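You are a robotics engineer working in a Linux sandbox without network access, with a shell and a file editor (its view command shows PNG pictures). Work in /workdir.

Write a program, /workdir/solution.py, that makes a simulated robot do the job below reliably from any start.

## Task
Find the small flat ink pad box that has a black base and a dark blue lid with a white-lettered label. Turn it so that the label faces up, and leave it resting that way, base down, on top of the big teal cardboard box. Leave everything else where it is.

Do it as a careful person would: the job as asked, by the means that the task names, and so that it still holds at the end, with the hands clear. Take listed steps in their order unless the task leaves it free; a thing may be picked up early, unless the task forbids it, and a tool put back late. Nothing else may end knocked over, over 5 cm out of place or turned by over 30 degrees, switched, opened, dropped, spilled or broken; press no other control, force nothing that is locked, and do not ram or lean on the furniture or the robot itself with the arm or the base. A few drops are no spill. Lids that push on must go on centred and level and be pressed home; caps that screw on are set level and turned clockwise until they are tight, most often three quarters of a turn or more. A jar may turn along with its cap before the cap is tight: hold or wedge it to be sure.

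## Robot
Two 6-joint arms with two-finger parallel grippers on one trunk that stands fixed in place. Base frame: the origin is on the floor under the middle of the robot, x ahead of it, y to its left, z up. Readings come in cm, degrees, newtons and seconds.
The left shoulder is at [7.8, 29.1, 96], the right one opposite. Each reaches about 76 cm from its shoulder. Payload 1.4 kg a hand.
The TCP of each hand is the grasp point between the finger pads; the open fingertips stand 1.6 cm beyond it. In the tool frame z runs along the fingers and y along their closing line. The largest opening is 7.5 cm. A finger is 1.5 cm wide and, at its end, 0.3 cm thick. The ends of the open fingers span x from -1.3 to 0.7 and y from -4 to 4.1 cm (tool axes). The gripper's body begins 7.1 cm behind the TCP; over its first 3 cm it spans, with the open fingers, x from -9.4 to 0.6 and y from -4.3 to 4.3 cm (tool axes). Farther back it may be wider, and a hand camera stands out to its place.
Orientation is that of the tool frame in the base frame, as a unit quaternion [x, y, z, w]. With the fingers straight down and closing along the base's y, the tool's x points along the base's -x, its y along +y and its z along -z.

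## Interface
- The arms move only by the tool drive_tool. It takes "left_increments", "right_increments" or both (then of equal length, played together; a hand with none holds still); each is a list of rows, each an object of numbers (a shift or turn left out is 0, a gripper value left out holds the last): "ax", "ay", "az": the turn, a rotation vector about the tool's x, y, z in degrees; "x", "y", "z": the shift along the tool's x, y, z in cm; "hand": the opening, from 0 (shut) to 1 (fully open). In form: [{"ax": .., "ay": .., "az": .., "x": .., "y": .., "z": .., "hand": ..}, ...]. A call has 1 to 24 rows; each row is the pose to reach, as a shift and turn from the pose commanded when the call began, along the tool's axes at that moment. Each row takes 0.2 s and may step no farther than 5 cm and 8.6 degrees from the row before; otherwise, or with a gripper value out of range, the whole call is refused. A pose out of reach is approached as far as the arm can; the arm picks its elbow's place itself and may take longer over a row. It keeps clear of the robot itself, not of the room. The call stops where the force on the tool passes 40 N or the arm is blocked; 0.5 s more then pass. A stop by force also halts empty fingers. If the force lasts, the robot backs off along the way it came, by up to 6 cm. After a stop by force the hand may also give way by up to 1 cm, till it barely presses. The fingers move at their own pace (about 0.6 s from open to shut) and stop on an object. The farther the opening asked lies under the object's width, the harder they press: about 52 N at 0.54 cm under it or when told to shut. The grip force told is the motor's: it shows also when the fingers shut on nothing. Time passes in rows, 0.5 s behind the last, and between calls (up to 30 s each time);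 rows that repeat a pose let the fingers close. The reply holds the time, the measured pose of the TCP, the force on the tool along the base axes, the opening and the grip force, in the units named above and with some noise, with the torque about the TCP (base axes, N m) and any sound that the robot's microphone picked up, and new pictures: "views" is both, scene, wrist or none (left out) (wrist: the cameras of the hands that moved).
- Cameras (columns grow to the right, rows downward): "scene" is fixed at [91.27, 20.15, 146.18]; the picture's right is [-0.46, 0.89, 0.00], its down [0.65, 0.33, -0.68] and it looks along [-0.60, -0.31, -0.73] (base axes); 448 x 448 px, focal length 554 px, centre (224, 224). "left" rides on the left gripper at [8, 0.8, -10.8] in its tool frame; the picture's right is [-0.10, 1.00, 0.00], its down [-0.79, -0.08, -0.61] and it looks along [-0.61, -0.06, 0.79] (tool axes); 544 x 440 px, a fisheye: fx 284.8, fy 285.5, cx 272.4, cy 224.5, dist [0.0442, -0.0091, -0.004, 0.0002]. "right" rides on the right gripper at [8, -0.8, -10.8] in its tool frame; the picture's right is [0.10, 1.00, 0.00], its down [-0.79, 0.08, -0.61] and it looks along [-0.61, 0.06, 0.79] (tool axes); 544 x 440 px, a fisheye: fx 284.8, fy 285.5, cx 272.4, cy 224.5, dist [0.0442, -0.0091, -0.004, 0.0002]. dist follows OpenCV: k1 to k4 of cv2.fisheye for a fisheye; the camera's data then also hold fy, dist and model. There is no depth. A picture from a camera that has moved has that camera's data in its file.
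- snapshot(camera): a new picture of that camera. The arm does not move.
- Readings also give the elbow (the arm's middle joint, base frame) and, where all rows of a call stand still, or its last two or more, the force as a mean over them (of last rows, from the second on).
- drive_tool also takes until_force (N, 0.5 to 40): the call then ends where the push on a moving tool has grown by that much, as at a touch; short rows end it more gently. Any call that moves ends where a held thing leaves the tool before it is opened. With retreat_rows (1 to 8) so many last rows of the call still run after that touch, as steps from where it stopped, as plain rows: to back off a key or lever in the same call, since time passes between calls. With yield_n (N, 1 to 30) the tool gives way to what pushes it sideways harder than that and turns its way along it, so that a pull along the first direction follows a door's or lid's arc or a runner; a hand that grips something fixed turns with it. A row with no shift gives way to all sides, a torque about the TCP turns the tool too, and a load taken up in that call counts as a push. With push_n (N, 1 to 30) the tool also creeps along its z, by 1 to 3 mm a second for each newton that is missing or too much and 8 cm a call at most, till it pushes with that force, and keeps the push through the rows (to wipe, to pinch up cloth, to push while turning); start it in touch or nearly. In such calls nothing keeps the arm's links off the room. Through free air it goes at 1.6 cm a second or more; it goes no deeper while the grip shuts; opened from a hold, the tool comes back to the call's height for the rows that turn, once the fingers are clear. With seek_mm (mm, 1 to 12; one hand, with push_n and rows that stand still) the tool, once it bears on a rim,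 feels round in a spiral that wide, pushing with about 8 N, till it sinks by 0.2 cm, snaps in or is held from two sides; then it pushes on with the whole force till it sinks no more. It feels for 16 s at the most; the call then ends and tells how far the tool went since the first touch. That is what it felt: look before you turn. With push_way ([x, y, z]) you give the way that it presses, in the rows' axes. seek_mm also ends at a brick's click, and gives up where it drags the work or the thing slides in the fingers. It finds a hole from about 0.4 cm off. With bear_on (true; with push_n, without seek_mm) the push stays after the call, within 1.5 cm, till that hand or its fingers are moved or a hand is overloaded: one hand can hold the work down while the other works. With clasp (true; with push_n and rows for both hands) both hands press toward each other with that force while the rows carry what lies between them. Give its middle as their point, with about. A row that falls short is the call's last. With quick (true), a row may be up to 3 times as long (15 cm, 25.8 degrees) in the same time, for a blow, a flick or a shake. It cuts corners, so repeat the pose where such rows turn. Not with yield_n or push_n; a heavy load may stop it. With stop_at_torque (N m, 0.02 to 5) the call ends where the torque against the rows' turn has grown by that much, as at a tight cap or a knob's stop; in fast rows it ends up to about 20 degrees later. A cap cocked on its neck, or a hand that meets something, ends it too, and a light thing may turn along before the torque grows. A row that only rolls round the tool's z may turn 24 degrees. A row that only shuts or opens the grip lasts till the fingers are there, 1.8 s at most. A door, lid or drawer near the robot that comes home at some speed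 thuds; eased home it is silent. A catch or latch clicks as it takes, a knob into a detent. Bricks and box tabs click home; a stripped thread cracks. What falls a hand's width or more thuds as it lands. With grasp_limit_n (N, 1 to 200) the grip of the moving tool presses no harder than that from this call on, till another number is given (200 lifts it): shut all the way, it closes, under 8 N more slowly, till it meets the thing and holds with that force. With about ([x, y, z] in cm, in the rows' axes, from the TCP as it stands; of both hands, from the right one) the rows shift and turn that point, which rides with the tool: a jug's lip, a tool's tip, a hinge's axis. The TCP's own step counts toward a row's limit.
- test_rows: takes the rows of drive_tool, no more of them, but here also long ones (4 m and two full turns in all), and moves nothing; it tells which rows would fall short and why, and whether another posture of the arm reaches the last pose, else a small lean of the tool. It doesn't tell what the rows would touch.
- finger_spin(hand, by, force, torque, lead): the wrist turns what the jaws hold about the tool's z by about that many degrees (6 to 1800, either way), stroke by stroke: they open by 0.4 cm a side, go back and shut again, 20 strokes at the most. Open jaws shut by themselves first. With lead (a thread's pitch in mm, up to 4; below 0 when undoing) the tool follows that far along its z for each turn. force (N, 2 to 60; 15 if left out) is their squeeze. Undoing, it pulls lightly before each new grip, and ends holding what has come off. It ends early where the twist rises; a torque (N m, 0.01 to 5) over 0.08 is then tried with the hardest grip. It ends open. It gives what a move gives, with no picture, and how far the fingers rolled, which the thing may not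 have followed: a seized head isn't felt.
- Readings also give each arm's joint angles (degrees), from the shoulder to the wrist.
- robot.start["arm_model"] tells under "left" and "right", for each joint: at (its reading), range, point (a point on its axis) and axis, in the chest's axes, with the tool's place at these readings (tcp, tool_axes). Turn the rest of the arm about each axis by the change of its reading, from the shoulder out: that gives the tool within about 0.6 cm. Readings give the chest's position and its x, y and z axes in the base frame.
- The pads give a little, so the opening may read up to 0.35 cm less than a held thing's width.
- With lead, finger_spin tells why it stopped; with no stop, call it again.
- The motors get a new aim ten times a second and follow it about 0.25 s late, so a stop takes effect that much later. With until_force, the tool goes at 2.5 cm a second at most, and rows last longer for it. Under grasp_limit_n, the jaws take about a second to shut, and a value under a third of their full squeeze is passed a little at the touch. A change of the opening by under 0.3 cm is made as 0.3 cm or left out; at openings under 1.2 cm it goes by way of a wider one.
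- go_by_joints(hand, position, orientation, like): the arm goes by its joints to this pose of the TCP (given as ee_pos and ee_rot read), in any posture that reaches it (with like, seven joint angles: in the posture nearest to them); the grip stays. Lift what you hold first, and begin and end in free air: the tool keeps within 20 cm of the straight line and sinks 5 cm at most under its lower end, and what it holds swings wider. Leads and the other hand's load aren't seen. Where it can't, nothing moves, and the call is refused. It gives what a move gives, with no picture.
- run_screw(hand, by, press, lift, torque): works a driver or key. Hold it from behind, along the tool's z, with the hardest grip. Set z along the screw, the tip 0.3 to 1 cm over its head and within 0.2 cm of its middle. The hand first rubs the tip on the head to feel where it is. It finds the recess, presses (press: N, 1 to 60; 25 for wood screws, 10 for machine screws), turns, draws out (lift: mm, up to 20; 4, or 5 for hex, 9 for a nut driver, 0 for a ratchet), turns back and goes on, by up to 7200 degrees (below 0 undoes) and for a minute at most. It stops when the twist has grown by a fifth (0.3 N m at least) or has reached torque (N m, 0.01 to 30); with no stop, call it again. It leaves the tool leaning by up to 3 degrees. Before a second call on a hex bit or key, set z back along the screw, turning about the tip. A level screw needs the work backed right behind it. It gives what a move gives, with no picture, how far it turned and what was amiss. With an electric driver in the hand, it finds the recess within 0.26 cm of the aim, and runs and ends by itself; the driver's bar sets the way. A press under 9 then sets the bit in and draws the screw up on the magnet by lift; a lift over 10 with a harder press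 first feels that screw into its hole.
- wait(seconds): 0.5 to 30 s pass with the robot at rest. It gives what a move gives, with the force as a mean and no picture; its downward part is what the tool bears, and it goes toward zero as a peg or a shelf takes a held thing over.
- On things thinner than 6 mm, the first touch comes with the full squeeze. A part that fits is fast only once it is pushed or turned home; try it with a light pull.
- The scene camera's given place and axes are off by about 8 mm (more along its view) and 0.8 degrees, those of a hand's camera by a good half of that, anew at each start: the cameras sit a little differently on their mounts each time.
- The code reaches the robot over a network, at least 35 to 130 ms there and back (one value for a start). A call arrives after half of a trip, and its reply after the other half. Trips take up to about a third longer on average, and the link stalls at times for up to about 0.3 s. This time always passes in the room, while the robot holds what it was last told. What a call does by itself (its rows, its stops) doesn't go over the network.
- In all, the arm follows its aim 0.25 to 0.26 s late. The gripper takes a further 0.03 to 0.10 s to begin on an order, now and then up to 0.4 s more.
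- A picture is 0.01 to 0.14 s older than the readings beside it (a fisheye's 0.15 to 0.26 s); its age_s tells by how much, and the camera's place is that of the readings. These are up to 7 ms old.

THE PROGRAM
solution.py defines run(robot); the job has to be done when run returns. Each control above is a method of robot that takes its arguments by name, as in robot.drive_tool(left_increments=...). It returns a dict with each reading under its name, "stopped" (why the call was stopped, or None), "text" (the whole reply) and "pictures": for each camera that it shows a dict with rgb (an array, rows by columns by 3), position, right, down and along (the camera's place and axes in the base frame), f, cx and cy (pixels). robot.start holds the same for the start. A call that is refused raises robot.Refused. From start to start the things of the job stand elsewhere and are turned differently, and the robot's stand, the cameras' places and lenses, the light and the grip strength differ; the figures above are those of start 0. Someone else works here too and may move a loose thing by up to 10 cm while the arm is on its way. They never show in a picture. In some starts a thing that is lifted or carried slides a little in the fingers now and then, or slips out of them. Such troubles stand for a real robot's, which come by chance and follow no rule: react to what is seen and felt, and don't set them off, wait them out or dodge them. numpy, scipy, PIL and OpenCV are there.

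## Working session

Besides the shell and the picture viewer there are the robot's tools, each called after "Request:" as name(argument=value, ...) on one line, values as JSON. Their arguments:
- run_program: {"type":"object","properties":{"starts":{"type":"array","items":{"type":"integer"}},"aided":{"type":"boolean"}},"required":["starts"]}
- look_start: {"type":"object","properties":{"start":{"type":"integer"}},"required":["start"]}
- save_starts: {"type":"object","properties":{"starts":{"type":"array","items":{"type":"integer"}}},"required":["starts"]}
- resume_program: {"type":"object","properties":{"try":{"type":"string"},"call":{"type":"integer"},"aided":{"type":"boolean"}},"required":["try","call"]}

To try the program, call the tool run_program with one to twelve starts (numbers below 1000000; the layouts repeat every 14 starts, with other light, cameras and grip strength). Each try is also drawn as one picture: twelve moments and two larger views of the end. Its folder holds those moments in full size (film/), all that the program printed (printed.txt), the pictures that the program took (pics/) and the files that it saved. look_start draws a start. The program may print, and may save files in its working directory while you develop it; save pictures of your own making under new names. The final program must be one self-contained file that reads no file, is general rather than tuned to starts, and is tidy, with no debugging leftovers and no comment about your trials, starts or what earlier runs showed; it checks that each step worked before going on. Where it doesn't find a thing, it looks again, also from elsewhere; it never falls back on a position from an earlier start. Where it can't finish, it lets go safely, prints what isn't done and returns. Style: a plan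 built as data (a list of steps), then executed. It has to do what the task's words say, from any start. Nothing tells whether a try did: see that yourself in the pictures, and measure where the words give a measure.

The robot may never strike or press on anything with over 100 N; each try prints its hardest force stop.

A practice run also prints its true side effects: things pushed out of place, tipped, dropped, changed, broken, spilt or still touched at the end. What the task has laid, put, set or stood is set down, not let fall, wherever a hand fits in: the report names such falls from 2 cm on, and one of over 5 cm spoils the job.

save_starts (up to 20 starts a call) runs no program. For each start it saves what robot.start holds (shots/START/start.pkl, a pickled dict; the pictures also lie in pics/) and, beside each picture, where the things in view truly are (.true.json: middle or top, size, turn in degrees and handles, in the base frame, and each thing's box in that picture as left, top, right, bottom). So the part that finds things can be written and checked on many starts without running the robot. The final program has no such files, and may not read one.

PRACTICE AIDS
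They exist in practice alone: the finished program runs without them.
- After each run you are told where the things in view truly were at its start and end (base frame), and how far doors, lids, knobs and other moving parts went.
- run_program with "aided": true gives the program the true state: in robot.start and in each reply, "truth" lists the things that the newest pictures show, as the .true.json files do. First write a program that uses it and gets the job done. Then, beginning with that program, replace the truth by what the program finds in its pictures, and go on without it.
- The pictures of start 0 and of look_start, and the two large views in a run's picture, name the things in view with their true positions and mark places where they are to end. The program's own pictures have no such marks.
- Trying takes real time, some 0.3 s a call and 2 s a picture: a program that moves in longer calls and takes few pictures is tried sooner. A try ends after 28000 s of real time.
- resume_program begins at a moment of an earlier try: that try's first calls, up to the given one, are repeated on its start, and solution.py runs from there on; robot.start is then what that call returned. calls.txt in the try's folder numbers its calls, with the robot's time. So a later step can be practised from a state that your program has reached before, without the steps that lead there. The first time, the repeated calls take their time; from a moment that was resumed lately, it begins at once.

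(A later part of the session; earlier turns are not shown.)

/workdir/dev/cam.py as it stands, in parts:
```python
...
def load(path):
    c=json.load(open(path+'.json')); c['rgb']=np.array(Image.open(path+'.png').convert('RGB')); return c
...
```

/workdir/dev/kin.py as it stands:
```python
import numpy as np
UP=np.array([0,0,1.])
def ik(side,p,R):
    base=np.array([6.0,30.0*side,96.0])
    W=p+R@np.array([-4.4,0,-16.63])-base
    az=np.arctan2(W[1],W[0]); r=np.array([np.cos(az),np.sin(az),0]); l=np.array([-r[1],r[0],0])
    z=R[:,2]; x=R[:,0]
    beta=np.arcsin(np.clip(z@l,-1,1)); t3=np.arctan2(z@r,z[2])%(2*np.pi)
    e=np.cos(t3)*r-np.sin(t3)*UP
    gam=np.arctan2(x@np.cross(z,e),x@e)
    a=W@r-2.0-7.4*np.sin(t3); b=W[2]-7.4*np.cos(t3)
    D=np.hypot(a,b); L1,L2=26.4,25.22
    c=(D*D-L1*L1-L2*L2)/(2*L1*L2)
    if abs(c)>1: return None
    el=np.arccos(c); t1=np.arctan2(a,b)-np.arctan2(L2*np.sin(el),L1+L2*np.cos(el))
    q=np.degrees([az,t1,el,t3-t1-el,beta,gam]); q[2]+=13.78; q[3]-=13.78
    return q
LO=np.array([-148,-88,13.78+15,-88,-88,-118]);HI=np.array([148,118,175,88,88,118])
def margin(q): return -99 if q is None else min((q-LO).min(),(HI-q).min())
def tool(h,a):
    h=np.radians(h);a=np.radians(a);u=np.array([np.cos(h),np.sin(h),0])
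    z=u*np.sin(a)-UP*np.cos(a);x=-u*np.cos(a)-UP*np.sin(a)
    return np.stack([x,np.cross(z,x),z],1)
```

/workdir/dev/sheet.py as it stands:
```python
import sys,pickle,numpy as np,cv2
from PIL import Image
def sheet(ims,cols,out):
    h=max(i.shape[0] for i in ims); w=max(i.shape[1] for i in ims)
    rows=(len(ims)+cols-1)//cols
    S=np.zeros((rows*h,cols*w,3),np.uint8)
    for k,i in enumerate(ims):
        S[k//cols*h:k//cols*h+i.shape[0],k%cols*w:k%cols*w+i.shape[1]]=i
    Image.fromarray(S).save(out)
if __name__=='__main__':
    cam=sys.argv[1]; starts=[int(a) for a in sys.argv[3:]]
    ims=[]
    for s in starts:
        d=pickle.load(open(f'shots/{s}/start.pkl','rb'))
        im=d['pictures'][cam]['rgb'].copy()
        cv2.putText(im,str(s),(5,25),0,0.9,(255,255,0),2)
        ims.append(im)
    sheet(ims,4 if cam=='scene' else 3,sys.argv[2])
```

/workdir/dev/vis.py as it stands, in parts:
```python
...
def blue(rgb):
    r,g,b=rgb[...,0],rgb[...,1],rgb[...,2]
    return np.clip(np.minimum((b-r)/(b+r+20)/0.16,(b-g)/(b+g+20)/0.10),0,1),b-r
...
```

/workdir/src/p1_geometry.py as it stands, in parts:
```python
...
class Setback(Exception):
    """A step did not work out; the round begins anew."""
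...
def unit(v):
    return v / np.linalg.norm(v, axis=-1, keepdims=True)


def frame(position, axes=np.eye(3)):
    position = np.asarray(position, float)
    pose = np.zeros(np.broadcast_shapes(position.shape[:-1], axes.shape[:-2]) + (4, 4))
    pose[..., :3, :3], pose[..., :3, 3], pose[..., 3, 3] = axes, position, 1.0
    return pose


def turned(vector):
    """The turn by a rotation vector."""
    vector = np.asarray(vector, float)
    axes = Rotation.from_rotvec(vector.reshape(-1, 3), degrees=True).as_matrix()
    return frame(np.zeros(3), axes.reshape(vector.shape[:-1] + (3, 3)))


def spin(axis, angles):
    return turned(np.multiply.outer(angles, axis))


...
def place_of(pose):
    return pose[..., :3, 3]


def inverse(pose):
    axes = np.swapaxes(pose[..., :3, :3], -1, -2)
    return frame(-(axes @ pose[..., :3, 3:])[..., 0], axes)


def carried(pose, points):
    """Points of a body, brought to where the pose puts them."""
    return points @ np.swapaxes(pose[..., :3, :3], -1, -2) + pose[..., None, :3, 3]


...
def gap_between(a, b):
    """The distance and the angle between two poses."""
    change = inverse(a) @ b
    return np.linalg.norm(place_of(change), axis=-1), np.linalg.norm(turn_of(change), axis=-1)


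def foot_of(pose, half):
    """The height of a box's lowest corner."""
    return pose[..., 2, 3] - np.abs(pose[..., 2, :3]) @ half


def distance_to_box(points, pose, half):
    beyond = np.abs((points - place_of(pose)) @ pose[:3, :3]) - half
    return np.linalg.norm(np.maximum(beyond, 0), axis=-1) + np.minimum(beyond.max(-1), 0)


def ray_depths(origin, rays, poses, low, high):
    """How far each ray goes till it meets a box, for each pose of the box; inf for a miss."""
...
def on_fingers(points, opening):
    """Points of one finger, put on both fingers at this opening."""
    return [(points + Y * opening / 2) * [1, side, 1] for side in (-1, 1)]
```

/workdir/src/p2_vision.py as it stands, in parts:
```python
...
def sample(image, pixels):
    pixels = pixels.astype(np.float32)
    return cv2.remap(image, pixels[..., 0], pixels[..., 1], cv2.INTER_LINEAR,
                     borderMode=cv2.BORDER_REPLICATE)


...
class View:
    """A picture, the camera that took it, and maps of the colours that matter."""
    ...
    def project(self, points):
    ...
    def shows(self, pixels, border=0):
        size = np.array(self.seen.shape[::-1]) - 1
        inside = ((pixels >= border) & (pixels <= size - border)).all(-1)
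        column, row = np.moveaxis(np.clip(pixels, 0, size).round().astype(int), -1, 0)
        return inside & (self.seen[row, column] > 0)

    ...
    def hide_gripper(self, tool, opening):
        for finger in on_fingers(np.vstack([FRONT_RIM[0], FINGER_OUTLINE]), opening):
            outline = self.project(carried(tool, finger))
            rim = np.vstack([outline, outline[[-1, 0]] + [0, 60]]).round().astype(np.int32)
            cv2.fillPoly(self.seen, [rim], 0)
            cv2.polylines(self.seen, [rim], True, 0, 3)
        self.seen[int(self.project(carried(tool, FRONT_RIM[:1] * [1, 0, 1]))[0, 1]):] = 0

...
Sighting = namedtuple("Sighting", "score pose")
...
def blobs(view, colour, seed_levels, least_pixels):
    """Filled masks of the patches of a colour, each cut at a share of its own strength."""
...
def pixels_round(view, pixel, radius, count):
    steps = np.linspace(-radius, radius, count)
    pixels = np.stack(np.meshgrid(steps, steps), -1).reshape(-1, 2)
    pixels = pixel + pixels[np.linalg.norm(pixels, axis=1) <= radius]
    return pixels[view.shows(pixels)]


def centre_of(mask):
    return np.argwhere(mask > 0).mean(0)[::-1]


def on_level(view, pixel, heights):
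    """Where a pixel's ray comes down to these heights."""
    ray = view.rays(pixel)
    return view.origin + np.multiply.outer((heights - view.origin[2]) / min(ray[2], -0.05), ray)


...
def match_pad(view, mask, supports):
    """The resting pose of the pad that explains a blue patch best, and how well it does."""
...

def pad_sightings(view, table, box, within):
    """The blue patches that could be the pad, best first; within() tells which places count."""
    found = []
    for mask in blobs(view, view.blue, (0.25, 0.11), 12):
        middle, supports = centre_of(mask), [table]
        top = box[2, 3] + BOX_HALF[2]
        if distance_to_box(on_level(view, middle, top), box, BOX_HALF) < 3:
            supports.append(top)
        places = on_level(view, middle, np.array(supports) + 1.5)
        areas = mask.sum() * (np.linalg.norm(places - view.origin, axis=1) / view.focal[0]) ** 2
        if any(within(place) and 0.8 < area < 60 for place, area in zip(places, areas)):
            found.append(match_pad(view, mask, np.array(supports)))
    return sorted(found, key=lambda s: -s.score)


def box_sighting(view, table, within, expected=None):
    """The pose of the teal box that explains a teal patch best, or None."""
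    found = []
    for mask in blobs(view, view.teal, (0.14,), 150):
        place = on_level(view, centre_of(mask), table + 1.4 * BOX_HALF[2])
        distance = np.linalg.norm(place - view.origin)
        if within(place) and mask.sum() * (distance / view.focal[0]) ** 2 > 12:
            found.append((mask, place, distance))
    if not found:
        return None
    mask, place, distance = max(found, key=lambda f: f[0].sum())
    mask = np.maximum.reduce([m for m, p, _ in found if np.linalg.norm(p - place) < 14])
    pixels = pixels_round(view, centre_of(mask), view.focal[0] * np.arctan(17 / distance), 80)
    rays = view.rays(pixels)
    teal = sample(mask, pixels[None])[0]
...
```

View /workdir/dev/a.png

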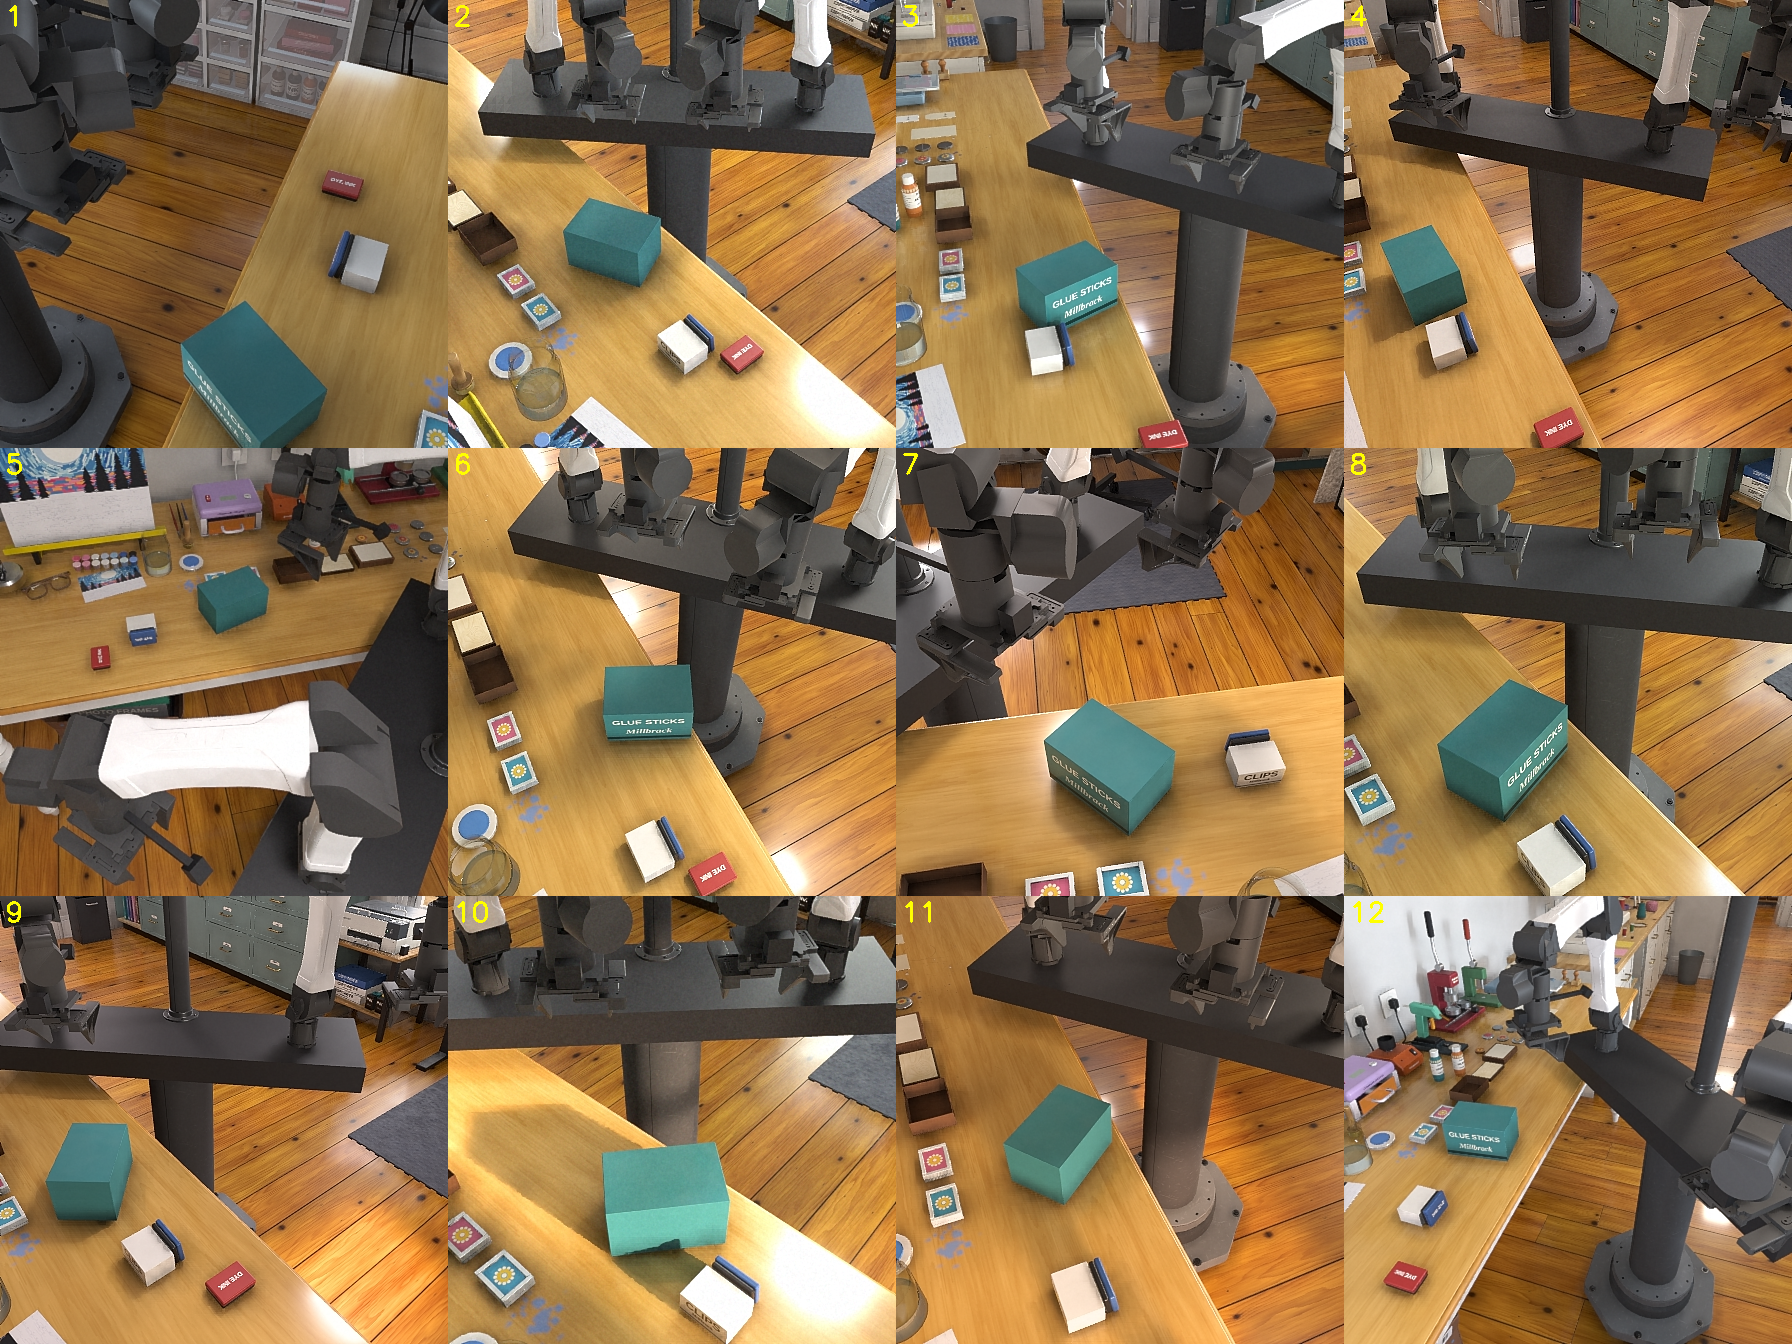

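```bash
cd /workdir && cat > dev/tv2.py <<'E'
import sys,pickle,json,time;sys.path.insert(0,'dev')
exec(open('src/p1_geometry.py').read()+open('src/p2_vision.py').read())
np.set_printoptions(precision=2,suppress=True,linewidth=200)
within=lambda p: p[0]>20 and min(np.hypot(p[0]-6,p[1]-30),np.hypot(p[0]-6,p[1]+30))<82
A=[];B=[]
for s in range(40):
    st=pickle.load(open(f'shots/{s}/start.pkl','rb'));T=json.load(open(f'shots/{s}/pics/000_scene.true.json'))['things']
    pad=[x for x in T if x['name']=='ink pad case' and x['tilt']>50][0]
    v=View(st['pictures']['scene'])
    for mask in blobs(v, v.blue, (0.25, 0.11), 12):
        mid=centre_of(mask);p=on_level(v,mid,76.5)
        area=mask.sum()*(np.linalg.norm(p-v.origin)/v.focal[0])**2
        if not(within(p) and .8<area<60): continue
        d=np.linalg.norm(p-v.origin)
        px=pixels_round(v,mid,7.5*v.focal[0]/d,64)
        bright=np.percentile(sample(v.rgb.max(2),px[None]),80)
        m=(mask>0)&(v.blue>0.45*np.median(v.blue[mask>0]))
        c=np.median(v.rgb[m],0)/bright
        ring=(cv2.dilate(mask,np.ones((7,7)))>0)&(cv2.dilate(mask,np.ones((3,3)))==0)
        dark=np.percentile(v.rgb.max(2)[ring],10)/bright
        f=np.r_[c,dark,np.median(v.blue[m]),area]
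        (A if np.linalg.norm(p-pad['centre'])<5 else B).append(np.r_[s,f])
A=np.array(A);B=np.array(B)
print(len(A),len(B))
print('pad');print(np.percentile(A[:,1:],[0,10,50,90,100],axis=0))
print('other');print(np.percentile(B[:,1:],[0,10,50,90,100],axis=0))
print(B[B[:,2]<.5])
E
python dev/tv2.py
```

```text
40 89
pad
[[ 0.25  0.29  0.4   0.13  0.17  4.49]
 [ 0.29  0.37  0.53  0.17  0.23  4.87]
 [ 0.31  0.41  0.59  0.22  0.26  5.56]
 [ 0.34  0.45  0.68  0.26  0.29  7.91]
 [ 0.41  0.52  0.73  0.62  0.3  22.6 ]]
other
[[ 0.17  0.18  0.21  0.14  0.08  0.81]
 [ 0.38  0.58  0.75  0.57  0.11  1.02]
 [ 0.49  0.7   0.87  0.78  0.14  4.07]
 [ 0.7   0.79  0.98  0.98  0.26 17.68]
 [ 0.75  0.82  1.05  1.07  0.34 44.11]]
[[28.    0.34  0.5   0.8   0.16  0.33  5.75]
 [28.    0.35  0.5   0.79  0.14  0.17 11.2 ]
 [30.    0.17  0.18  0.21  0.59  0.08  8.18]]
```

```bash
cd /workdir && python - <<'E'
import re
s=open('src/p2_vision.py').read()
old=s[s.index('def pad_sightings'):s.index('def box_sighting')]
new='''def paleness(view, mask, radius):
    """Zero for a dark blue patch with black beside it, and more for lighter blue things."""
    value = view.rgb.max(2)
    bright = np.percentile(sample(value, pixels_round(view, centre_of(mask), radius, 32)[None]), 80)
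    rim = cv2.dilate(mask, np.ones((7, 7))) > cv2.dilate(mask, np.ones((3, 3)))
    return (2.0 * max(np.median(view.rgb[mask > 0, 1]) / bright - 0.52, 0)
            + 0.4 * max(np.percentile(value[rim], 10) / bright - 0.5, 0))


def pad_sightings(view, table, box):
    """The blue patches that could be the pad, best first."""
    found = []
    for mask in blobs(view, view.blue, (0.25, 0.11), 12):
        middle, supports = centre_of(mask), [table]
        top = box[2, 3] + BOX_HALF[2]
        if distance_to_box(on_level(view, middle, top), box, BOX_HALF) < 3:
            supports.append(top)
        places = on_level(view, middle, np.array(supports) + 1.5)
        scales = view.focal[0] / np.linalg.norm(places - view.origin, axis=1)
        areas = mask.sum() / scales ** 2
        if (within_reach(places) & (areas > 1.5) & (areas < 60)).any():
            doubt = paleness(view, mask, 7.5 * scales[0])
            if doubt < 0.4:
                score, pose = match_pad(view, mask, np.array(supports))
                found.append(Sighting(score - doubt, pose))
    return sorted(found, key=lambda s: -s.score)


'''
s=s.replace(old,new)
s=s.replace('def box_sighting(view, table, within, expected=None):','def box_sighting(view, table, expected=None):').replace('if within(place) and mask.sum()','if within_reach(place) and mask.sum()')
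open('src/p2_vision.py','w').write(s)
E
cat > src/p1b_arms.py <<'E'

# ---------------------------------------------------------------- the arms

SIDES = {"left": 1, "right": -1}
SHOULDER = np.array([6.0, 30.0, 96.0])
SHOULDER_OFFSET, UPPER_ARM, FOREARM, WRIST_LINK = 2.0, 26.4, 25.22, 7.4
WRIST_IN_TOOL = np.array([-4.4, 0.0, -16.63])
# Joints: turn of the base, shoulder, bend of the elbow, wrist pitch, wrist yaw, roll.
LOWEST_JOINTS = np.array([-148, -88, 0, -74, -88, -118])
HIGHEST_JOINTS = np.array([148, 118, 161, 102, 88, 118])


def shoulder_of(name):
    return SHOULDER * [1, SIDES[name], 1]


def within_reach(places):
    nearest = np.hypot(places[..., 0] - SHOULDER[0], np.abs(places[..., 1]) - SHOULDER[1])
    return (places[..., 0] > 20) & (nearest < 80)


def joints_at(name, tools):
    """The joint angles for each tool pose, and the slack left to the nearest limit.

    The slack is in degrees, and a centimetre of spare reach counts as four.
    """
    wrist = carried(tools, WRIST_IN_TOOL[None])[..., 0, :] - shoulder_of(name)
    turn = np.arctan2(wrist[..., 1], wrist[..., 0])
    cos, sin = np.cos(turn)[..., None], np.sin(turn)[..., None]
    out = cos * tools[..., 0, :3] + sin * tools[..., 1, :3]
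    aside = cos * tools[..., 1, :3] - sin * tools[..., 0, :3]
    yaw = np.arcsin(np.clip(aside[..., 2], -1, 1))
    roll = np.arctan2(aside[..., 0], aside[..., 1])
    pitch = np.arctan2(out[..., 2], tools[..., 2, 2]) % (2 * np.pi)
    far = np.hypot(wrist[..., 0], wrist[..., 1]) - SHOULDER_OFFSET - WRIST_LINK * np.sin(pitch)
    high = wrist[..., 2] - WRIST_LINK * np.cos(pitch)
    span = np.hypot(far, high)
    bend = np.arccos(np.clip((span ** 2 - UPPER_ARM ** 2 - FOREARM ** 2)
                             / (2 * UPPER_ARM * FOREARM), -1, 1))
    lift = np.arctan2(far, high) - np.arctan2(FOREARM * np.sin(bend),
                                              UPPER_ARM + FOREARM * np.cos(bend))
    joints = np.degrees(np.stack([turn, lift, bend, pitch - lift - bend, yaw, roll], -1))
    slack = np.minimum(joints - LOWEST_JOINTS, HIGHEST_JOINTS - joints).min(-1)
    return joints, np.minimum(slack, 4 * (UPPER_ARM + FOREARM - 0.2 - span))


def tool_at(name, joints):
    turn, lift, bend, pitch, yaw, roll = np.moveaxis(joints, -1, 0)
    return (frame(shoulder_of(name)) @ spin(UP, turn) @ frame(SHOULDER_OFFSET * X)
            @ spin(Y, lift) @ frame(UPPER_ARM * UP) @ spin(Y, bend) @ frame(FOREARM * UP)
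            @ spin(Y, pitch) @ frame(WRIST_LINK * UP) @ spin(X, -yaw) @ spin(UP, roll)
            @ frame(-WRIST_IN_TOOL))


def aimed(heading, tilt):
    """The tool's axes with the fingers tilted from straight down towards a heading."""
    return spin(UP, heading) @ spin(Y, 180 - np.asarray(tilt))
E
cat > dev/load.py <<'E'
import sys,pickle,json,time,glob;sys.path.insert(0,'/workdir/dev')
exec(''.join(open(f).read() for f in sorted(glob.glob('/workdir/src/p*.py'))))
np.set_printoptions(precision=2,suppress=True,linewidth=200)
from sheet import sheet
def true_poses(T):
    pad=[x for x in T if x['name']=='ink pad case' and x['size'][0]>6.1 and abs(x['size'][2]-1.7)<.01]; box=[x for x in T if x['name']=='supply box']
    P=frame(pad[0]['centre'])@spin(UP,pad[0]['yaw'])@spin(X,-pad[0]['tilt']) if pad else None
    B=frame(box[0]['centre'])@spin(UP,box[0]['yaw']) if box else None
    return P,B
def shot(s):
    st=pickle.load(open(f'/workdir/shots/{s}/start.pkl','rb'));T=json.load(open(f'/workdir/shots/{s}/pics/000_scene.true.json'))['things']
    return st,*true_poses(T),T
E
ls src; cat > dev/tv.py <<'E'
exec(open('dev/load.py').read())
import kin
rng=np.random.default_rng(0)
q=rng.uniform([-60,-20,30,-50,-60,-110],[60,60,120,70,60,110],(5,6))
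T=tool_at('left',q);print(np.abs(joints_at('left',T)[0]-q).max(),[ (kin.ik(1,t[:3,3],t[:3,:3])-a).round(2) for t,a in zip(T,q)][:2], np.abs(aimed(30,40)[:3,:3]-kin.tool(30,40)).max())
for s in range(40):
    st,P,B,T=shot(s)
    if s<14: print([x['size'] for x in T if x['name']=='ink pad case'],st['chest position'],end=' ')
    v=View(st['pictures']['scene'])
    b=box_sighting(v,75);t=time.time()
    S=pad_sightings(v,foot_of(b.pose,BOX_HALF),b.pose)
    print(s,'pad',f'{S[0].score:.2f}',place_of(S[0].pose-P).round(1),f'tilt {np.degrees(np.arccos(S[0].pose[2,2])):.0f}',[round(float(x.score),2) for x in S[1:3]],f'{time.time()-t:.1f}s')
E
python dev/tv.py
```

```text
p1_geometry.py
p1b_arms.py
p2_vision.py
360.00000000000006 [array([  0.  ,   0.  ,  13.78, 346.22,  -0.  ,   0.  ]), array([ -0.  ,   0.  ,  13.78, -13.78,  -0.  ,  -0.  ])] 2.220446049250313e-16
[[6.2, 4.4, 1.7], [6.2, 4.4, 1.7]] [-0.01, -0.0, 95.99] 0 pad 0.72 [-2.6  0.2 -1.2] tilt 60 [] 0.1s
[[6.2, 4.4, 1.7], [6.2, 4.4, 1.7]] [0.01, 0.01, 96.01] 1 pad 0.77 [-0.4 -0.8 -0.1] tilt 87 [] 0.1s
[[6.2, 4.4, 1.7], [6.2, 4.4, 1.7]] [-0.01, 0.01, 96.0] 2 pad 0.65 [-1.7 -0.2 -1.2] tilt 60 [] 0.2s
[[6.2, 4.4, 1.7]] [0.01, 0.0, 95.99] 3 pad 0.77 [-1.2 -1.1 -2. ] tilt 87 [0.61, 0.42] 0.2s
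[[6.2, 4.4, 1.7]] [-0.0, 0.0, 96.01] 4 pad 0.65 [-2.1 -3.1 -1. ] tilt 87 [] 0.1s
[[6.2, 4.4, 1.7]] [-0.01, 0.01, 95.99] 5 pad 0.82 [ 2. -2. -3.] tilt 0 [0.12] 0.2s
[[6.2, 4.4, 1.7], [6.2, 4.4, 1.7]] [0.0, 0.01, 96.0] 6 pad 0.71 [ 0.1 -1.6 -2.3] tilt 87 [0.39] 0.2s
[[6.2, 4.4, 1.7]] [-0.02, 0.0, 96.0] 7 pad 0.72 [-1.6  4.4 -2.2] tilt 60 [] 0.1s
[[6.2, 4.4, 1.7]] [-0.0, 0.01, 96.0] 8 pad 0.59 [-0.9 -0.5 -2.2] tilt 87 [] 0.1s
[[6.2, 4.4, 1.7]] [0.01, 0.02, 95.99] 9 pad 0.57 [-2.6  0.8 -0.9] tilt 87 [] 0.1s
[[6.2, 4.4, 1.7]] [-0.0, -0.0, 96.0] 10 pad 0.66 [-1.8  0.5 -0.3] tilt 60 [] 0.1s
[[6.2, 4.4, 1.7]] [-0.01, 0.01, 95.99] 11 pad 0.62 [-1.5 -0.4 -3.2] tilt 87 [0.57] 0.2s
[[6.2, 4.4, 1.7]] [0.0, 0.0, 96.02] 12 pad 0.87 [-0.8 -2.  -0.8] tilt 87 [] 0.1s
[[6.2, 4.4, 1.7]] [-0.01, 0.02, 95.98] 13 pad 0.57 [ 0.4 -0.8 -0.4] tilt 87 [] 0.1s
14 pad 0.56 [-1.4  0.9 -2.1] tilt 87 [0.38] 0.2s
15 pad 0.62 [ 1.5  1.5 -0.1] tilt 87 [] 0.1s
16 pad 0.68 [-1.7 -1.4  0.2] tilt 87 [0.04] 0.2s
17 pad 0.59 [-1.8 -0.3 -2.1] tilt 60 [] 0.1s
18 pad 0.77 [-1.7 -0.7 -3.2] tilt 87 [] 0.1s
19 pad 0.60 [-1.9 -0.3 -0.8] tilt 87 [0.31] 0.2s
20 pad 0.75 [-1.1  1.1 -2.6] tilt 87 [] 0.1s
21 pad 0.66 [ 0.5  0.3 -1.1] tilt 87 [] 0.1s
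22 pad 0.74 [-1.6  0.7 -3.1] tilt 60 [] 0.1s
23 pad 0.77 [-1.3  0.2 -1.7] tilt 60 [] 0.2s
24 pad 0.62 [-0.8 -1.8 -1.4] tilt 87 [] 0.1s
25 pad 0.68 [-0.7  1.  -0.7] tilt 60 [0.39] 0.2s
26 pad 0.76 [-1.7  1.4 -0.5] tilt 60 [] 0.1s
27 pad 0.58 [-1.2  1.2 -0.5] tilt 60 [0.46] 0.2s
28 pad 0.70 [17.2 25.5 -2.4] tilt 60 [0.61, 0.51] 0.4s
29 pad 0.72 [-1.3  0.3 -1.1] tilt 60 [] 0.1s
30 pad 0.82 [-0.4 -1.3 -1.6] tilt 87 [0.67] 0.2s
31 pad 0.67 [-0.4  1.3 -2. ] tilt 60 [] 0.1s
32 pad 0.68 [-1.4 -0.3 -4. ] tilt 87 [0.45, 0.44] 0.4s
33 pad 0.58 [-1.7  1.1 -2.1] tilt 87 [0.5] 0.2s
34 pad 0.77 [-0.5 -0.4 -1.6] tilt 90 [] 0.1s
35 pad 0.59 [-1.9  0.3 -2.6] tilt 87 [0.51] 0.2s
36 pad 0.68 [ 0.2  0.7 -2.2] tilt 60 [] 0.1s
37 pad 0.62 [-2.1  0.2 -0.7] tilt 60 [] 0.1s
38 pad 0.80 [-0.3  1.4 -1.9] tilt 60 [] 0.1s
39 pad 0.64 [ 3.   0.5 -0.7] tilt 87 [0.22] 0.2s
```

```bash
cd /workdir && cat > src/p3_site.py <<'E'

# ---------------------------------------------------------------- the table, and planning on it

def grasp_poses():
    """Tool poses in the pad's frame: across either span, from either face, at several slants."""
    slant = np.array([-50, -45, -38, -25, -10, 10, 20, 28, 32, 36, 40, 44])
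    tools = spin(Y, slant)
    tips = carried(tools, np.array([FRONT_RIM[-1], BACK_RIM[0]]))[..., 2].max(-1)
    tools[:, 0, 3], tools[:, 2, 3] = -0.5 * np.sin(np.radians(slant)), PAD_HALF[2] - 0.4 - tips
    sides = spin(X, [[180], [0]]) @ spin(UP, [0, 90, 180, 270])
    return (sides.reshape(-1, 1, 4, 4) @ tools).reshape(-1, 4, 4)


def hand_points():
    """Points all over the open hand, the fingertips first."""
    rim = np.vstack([FRONT_RIM, BACK_RIM, [[-3, 2.7, -5.5], [-6.5, 2.7, -5.5], [-2, 1.7, -3.3]]])
    body = SIGNS * [5.0, 4.3, 1.5] + [-4.4, 0, -8.6]
    camera = SIGNS * [1.0, 1.8, 1.0] + [8.6, 0, -11.6]
    wrist = WRIST_IN_TOOL + 7 * spin(UP, np.arange(0, 360, 45))[:, :3, 0]
    points = np.vstack([*on_fingers(rim, FULL_OPENING), body, camera, wrist])
    return points[np.argsort(-points[:, 2])]


GRASPS = grasp_poses()
HAND_POINTS = hand_points()
FINGERTIPS = np.sum(HAND_POINTS[:, 2] > -2)
REGRASP_COST = 7.0
CELL = 0.25
MAP_CORNER = np.array([10.0, -60.0])
MAP_CELLS = np.stack(np.indices((360, 480)), -1) * CELL + MAP_CORNER


def span_of(grasp):
    """The width of the pad between the fingers."""
    return 2 * np.abs(grasp[..., :3, 1]) @ PAD_HALF


def backed(tools, distance):
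    return tools @ frame(-distance * UP)


def raised(poses, height):
    return frame(np.multiply.outer(height, UP)) @ poses


def resting(poses):
    """The pad's poses, shifted up or down till their lowest corner is at height zero."""
    return raised(poses, -foot_of(poses, PAD_HALF))


def room_round(free):
    return cv2.distanceTransform(free.astype(np.uint8), cv2.DIST_L2, 5) * CELL


class Site:
    """What is known of the table, the teal box and the bare wood round them."""

    def __init__(self):
        self.table = USUAL_TABLE_HEIGHT
        self.box = None
        self.forget_map()

    def forget_map(self):
        self.empty = np.zeros(MAP_CELLS.shape[:2], bool)
        self.room = np.zeros(MAP_CELLS.shape[:2])

    @property
    def box_top(self):
        return self.box @ frame(BOX_HALF[2] * UP)

    def add_to_map(self, view):
        """Notes where a view shows plain wood. The floor's plank lines keep it from being a spot."""
        pixels = view.project(np.dstack([MAP_CELLS, np.full(self.room.shape, self.table)]))
        level = np.log(cv2.GaussianBlur(view.rgb[..., 1], (0, 0), 0.8) + 10)
        steps = cv2.morphologyEx(level, cv2.MORPH_GRADIENT, np.ones((3, 3)))
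        wood, plain = (view.shows(pixels) & (sample(image.astype(np.float32), pixels) > 0.5)
                       for image in (view.wood, view.wood & (steps < 0.13)))
        self.empty |= wood
        self.room = np.maximum(self.room, room_round(np.pad(plain, 1))[1:-1, 1:-1])

    def carries(self, pad):
        """Whether the pad lies label up on the box, with all its corners over the top."""
        on_top = inverse(self.box_top) @ pad
        corners = carried(on_top, SIGNS * PAD_HALF)
        return (on_top[2, 2] > 0.95 and abs(on_top[2, 3] - PAD_HALF[2]) < 2.0
                and (np.abs(corners[:, :2]) < BOX_HALF[:2] + 0.2).all())

    def effort(self, name, tools):
        """What speaks against working at each tool pose; inf where it cannot be done."""
        flat = tools.reshape(-1, 4, 4)
        cost = np.full(len(flat), np.inf)
        index = np.flatnonzero(flat[:, 2, 2] < -0.5)
        index = index[joints_at(name, flat[index])[1] > 1.5]
        to_clutter = room_round(self.empty)
        for part in np.array_split(index, len(index) // 4000 + 1):
            tool = flat[part]
            way = np.stack([tool, backed(tool, 3), backed(tool, 8), raised(tool, 4)])
            slack = joints_at(name, way)[1].min(0)
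            points = carried(way[:3], HAND_POINTS)
            heights = points[0, ..., 2] - self.table
            over_table = heights[:, FINGERTIPS:].min(1)
            off_box = distance_to_box(points, self.box, BOX_HALF).min((0, 2))
            cells = np.clip((points[0, ..., :2] - MAP_CORNER) / CELL, 0, np.array(self.room.shape) - 1)
            crowding = np.clip(1.5 - to_clutter[tuple(cells.astype(int).T)].T, 0, 1)
            total = (16 / np.maximum(slack, 1) + 4 * np.exp(-np.maximum(over_table, 0))
                     + 3 * np.exp(-np.maximum(off_box, -1) / 0.7)
                     + 0.3 * (crowding * np.clip(2.2 - heights / 2.2, 0, 1)).sum(1))
            cost[part] = np.where((slack > 1.5) & (over_table > 0.3) & (off_box > -0.7), total, np.inf)
        return cost.reshape(tools.shape[:-2])

    def places_on_box(self):
        """Label-up poses on the box, and their costs: the middle and the level are best."""
        shifts = np.array(list(itertools.product((0, -1.2, 1.2, -2.4, 2.4), (0, -1, 1), [0])))
        leans = np.array([0 * X, *(a * axis for a in (-10, -5, 5, 10) for axis in (X, Y))])
        poses = (frame(shifts)[:, None, None] @ spin(UP, np.arange(0, 360, 12))[:, None]
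                 @ resting(turned(leans)))
        corners = np.abs(carried(poses, SIGNS * PAD_HALF)[..., :2])
        margin = (BOX_HALF[:2] - corners).min((-1, -2))
        cost = (0.4 * (shifts ** 2).sum(1)[:, None, None] + 0.04 * (leans ** 2).sum(1)
                + np.maximum(1.5 - margin, 0))
        return self.box_top @ poses[margin > 0.8], cost[margin > 0.8]

    def places_on_table(self, pad):
        """Flat and on-edge poses on the bare spots nearest to the pad, and their costs."""
        stride = int(3 / CELL)
        spots, room = MAP_CELLS[::stride, ::stride].reshape(-1, 2), self.room[::stride, ::stride].ravel()
        cost = 0.06 * np.linalg.norm(spots - place_of(pad)[:2], axis=1) + 2 / np.maximum(room - 4, 0.1)
        chosen = [k for k in np.argsort(cost) if room[k] > 5 and cost[k] < 4][:48]
        rests = resting(spin(X, [0, -5, 5, -90, 90]))
        poses = (frame(np.c_[spots[chosen], np.full(len(chosen), self.table)])[:, None, None]
                 @ spin(UP, np.arange(0, 360, 15))[:, None] @ rests)
        costs = np.broadcast_to(cost[chosen, None, None] + [0, 1, 1, 1, 1], poses.shape[:3])
        return poses.reshape(-1, 4, 4), costs.ravel()


class Route:
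    """The cheapest way to get the pad onto the box, by way of the table where it must be."""

    def __init__(self, site, pad):
        self.site = site
        on_box, box_cost = site.places_on_box()
        self.stops, stop_cost = site.places_on_table(pad)

        def efforts(places):
            return np.stack([site.effort(name, places[:, None] @ GRASPS) for name in SIDES], 1)

        grip_cost = 0.3 * span_of(GRASPS) - 1.3 * np.abs(GRASPS[:, 2, 2])
        at_stops = efforts(self.stops)
        holding = (efforts(on_box) + box_cost[:, None, None]).min(0)
        for _ in range(3):
            onward = (at_stops + grip_cost + holding).min((1, 2), initial=np.inf)
            self.stop_cost = stop_cost + REGRASP_COST + onward
            holding = np.minimum(holding, (at_stops + self.stop_cost[:, None, None]).min(0, initial=np.inf))
        total = efforts(pad[None])[0] + grip_cost + holding
        side, grasp = np.unravel_index(np.argmin(total), total.shape)
        self.hand, self.grasp, self.cost = list(SIDES)[side], GRASPS[grasp], total.min()
        if not np.isfinite(self.cost):
            raise Setback("no way to fetch the pad and bring it to the box")

    def place(self, tool, grasp):
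        """The tool pose at which to leave the pad as it is now held, and whether it is on the box."""
        on_box, box_cost = self.site.places_on_box()
        tools = np.concatenate([on_box, self.stops]) @ grasp
        distance, angle = gap_between(tool, tools)
        cost = (self.site.effort(self.hand, tools) + np.concatenate([box_cost, self.stop_cost])
                + 0.1 * np.minimum(distance, 15) + 0.03 * np.minimum(angle, 40))
        if not np.isfinite(cost.min()):
            raise Setback("no place within reach to put the pad down")
        return tools[np.argmin(cost)], np.argmin(cost) < len(on_box)


def viewpoint(site, pad, hands, seen_at=np.array([2.7, 0.0, 16.7])):
    """The hand and the tool pose from which to look at a pad that lies about so."""
    options = []
    for name, hand in hands.items():
        east, north = (place_of(pad) - shoulder_of(name))[:2]
        headings = np.degrees(np.arctan2(north, east)) + np.arange(-45, 46, 15)
        tilts = np.arange(5, 56, 10)
        tools = (frame(place_of(pad)) @ aimed(headings[:, None], tilts) @ frame(-seen_at)).reshape(-1, 4, 4)
        tools = at_cruise(tools, site)
        eyes = place_of(tools @ hand.mount)
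        sights = unit(eyes - place_of(pad))
        hidden = np.isfinite(ray_depths(place_of(pad) + UP, sights, site.box[None], -BOX_HALF, BOX_HALF + [0, 0, -0.5])[0])
        slack = joints_at(name, tools)[1]
        cost = (20 / np.maximum(slack, 0.2) + 6 * hidden - 3 * np.abs(sights @ pad[:3, 2])
                + 6 * (sights[:, 2] - 0.75) ** 2 + 0.06 * np.minimum(gap_between(hand.pose, tools)[0], 15))
        options.append((cost.min(), name, tools[np.argmin(cost)]))
    return min(options, key=lambda option: option[0])[1:]


def at_cruise(tools, site):
    """The tool poses, raised where needed so that the hand and its load pass over the box."""
    lowest = np.minimum(carried(tools, HAND_POINTS)[..., 2].min(-1), tools[..., 2, 3] - 2)
    return raised(tools, np.maximum(site.table + 2 * BOX_HALF[2] + 3.2 - lowest, 0))
E
cat > dev/tp.py <<'E'
exec(open('dev/load.py').read())
ims=[]
for s in (0,3,8,10,15,20):
    st,log=pickle.load(open(f'runs/005_start{s}/log.pkl','rb'))
    P,B=true_poses([x for x in st['truth'] if x['name']!='ink pad case' or x['tilt']>50])
    tag,n,r=log[0]
    for v in (View(st['pictures']['scene']),View(r['pictures'][n])):
        site=Site();site.box=B
        if v.fisheye: v.hide_gripper(frame(r[n+'_ee_pos'],Rotation.from_quat(r[n+'_ee_rot']).as_matrix()),7.5)
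        site.add_to_map(v)
        px=v.project(np.dstack([MAP_CELLS,np.full(site.room.shape,75.)]))
        im=(sample(v.rgb,px)*v.shows(px)[...,None]).astype(np.uint8)
        im[(site.room==0)&site.empty]//=2
        im[(site.room>5)]=(0,255,0)
        ims.append(im[::-1,::-1])
sheet(ims,4,'dev/a.png')
E
python dev/tp.py
```

```text
(no output)
```

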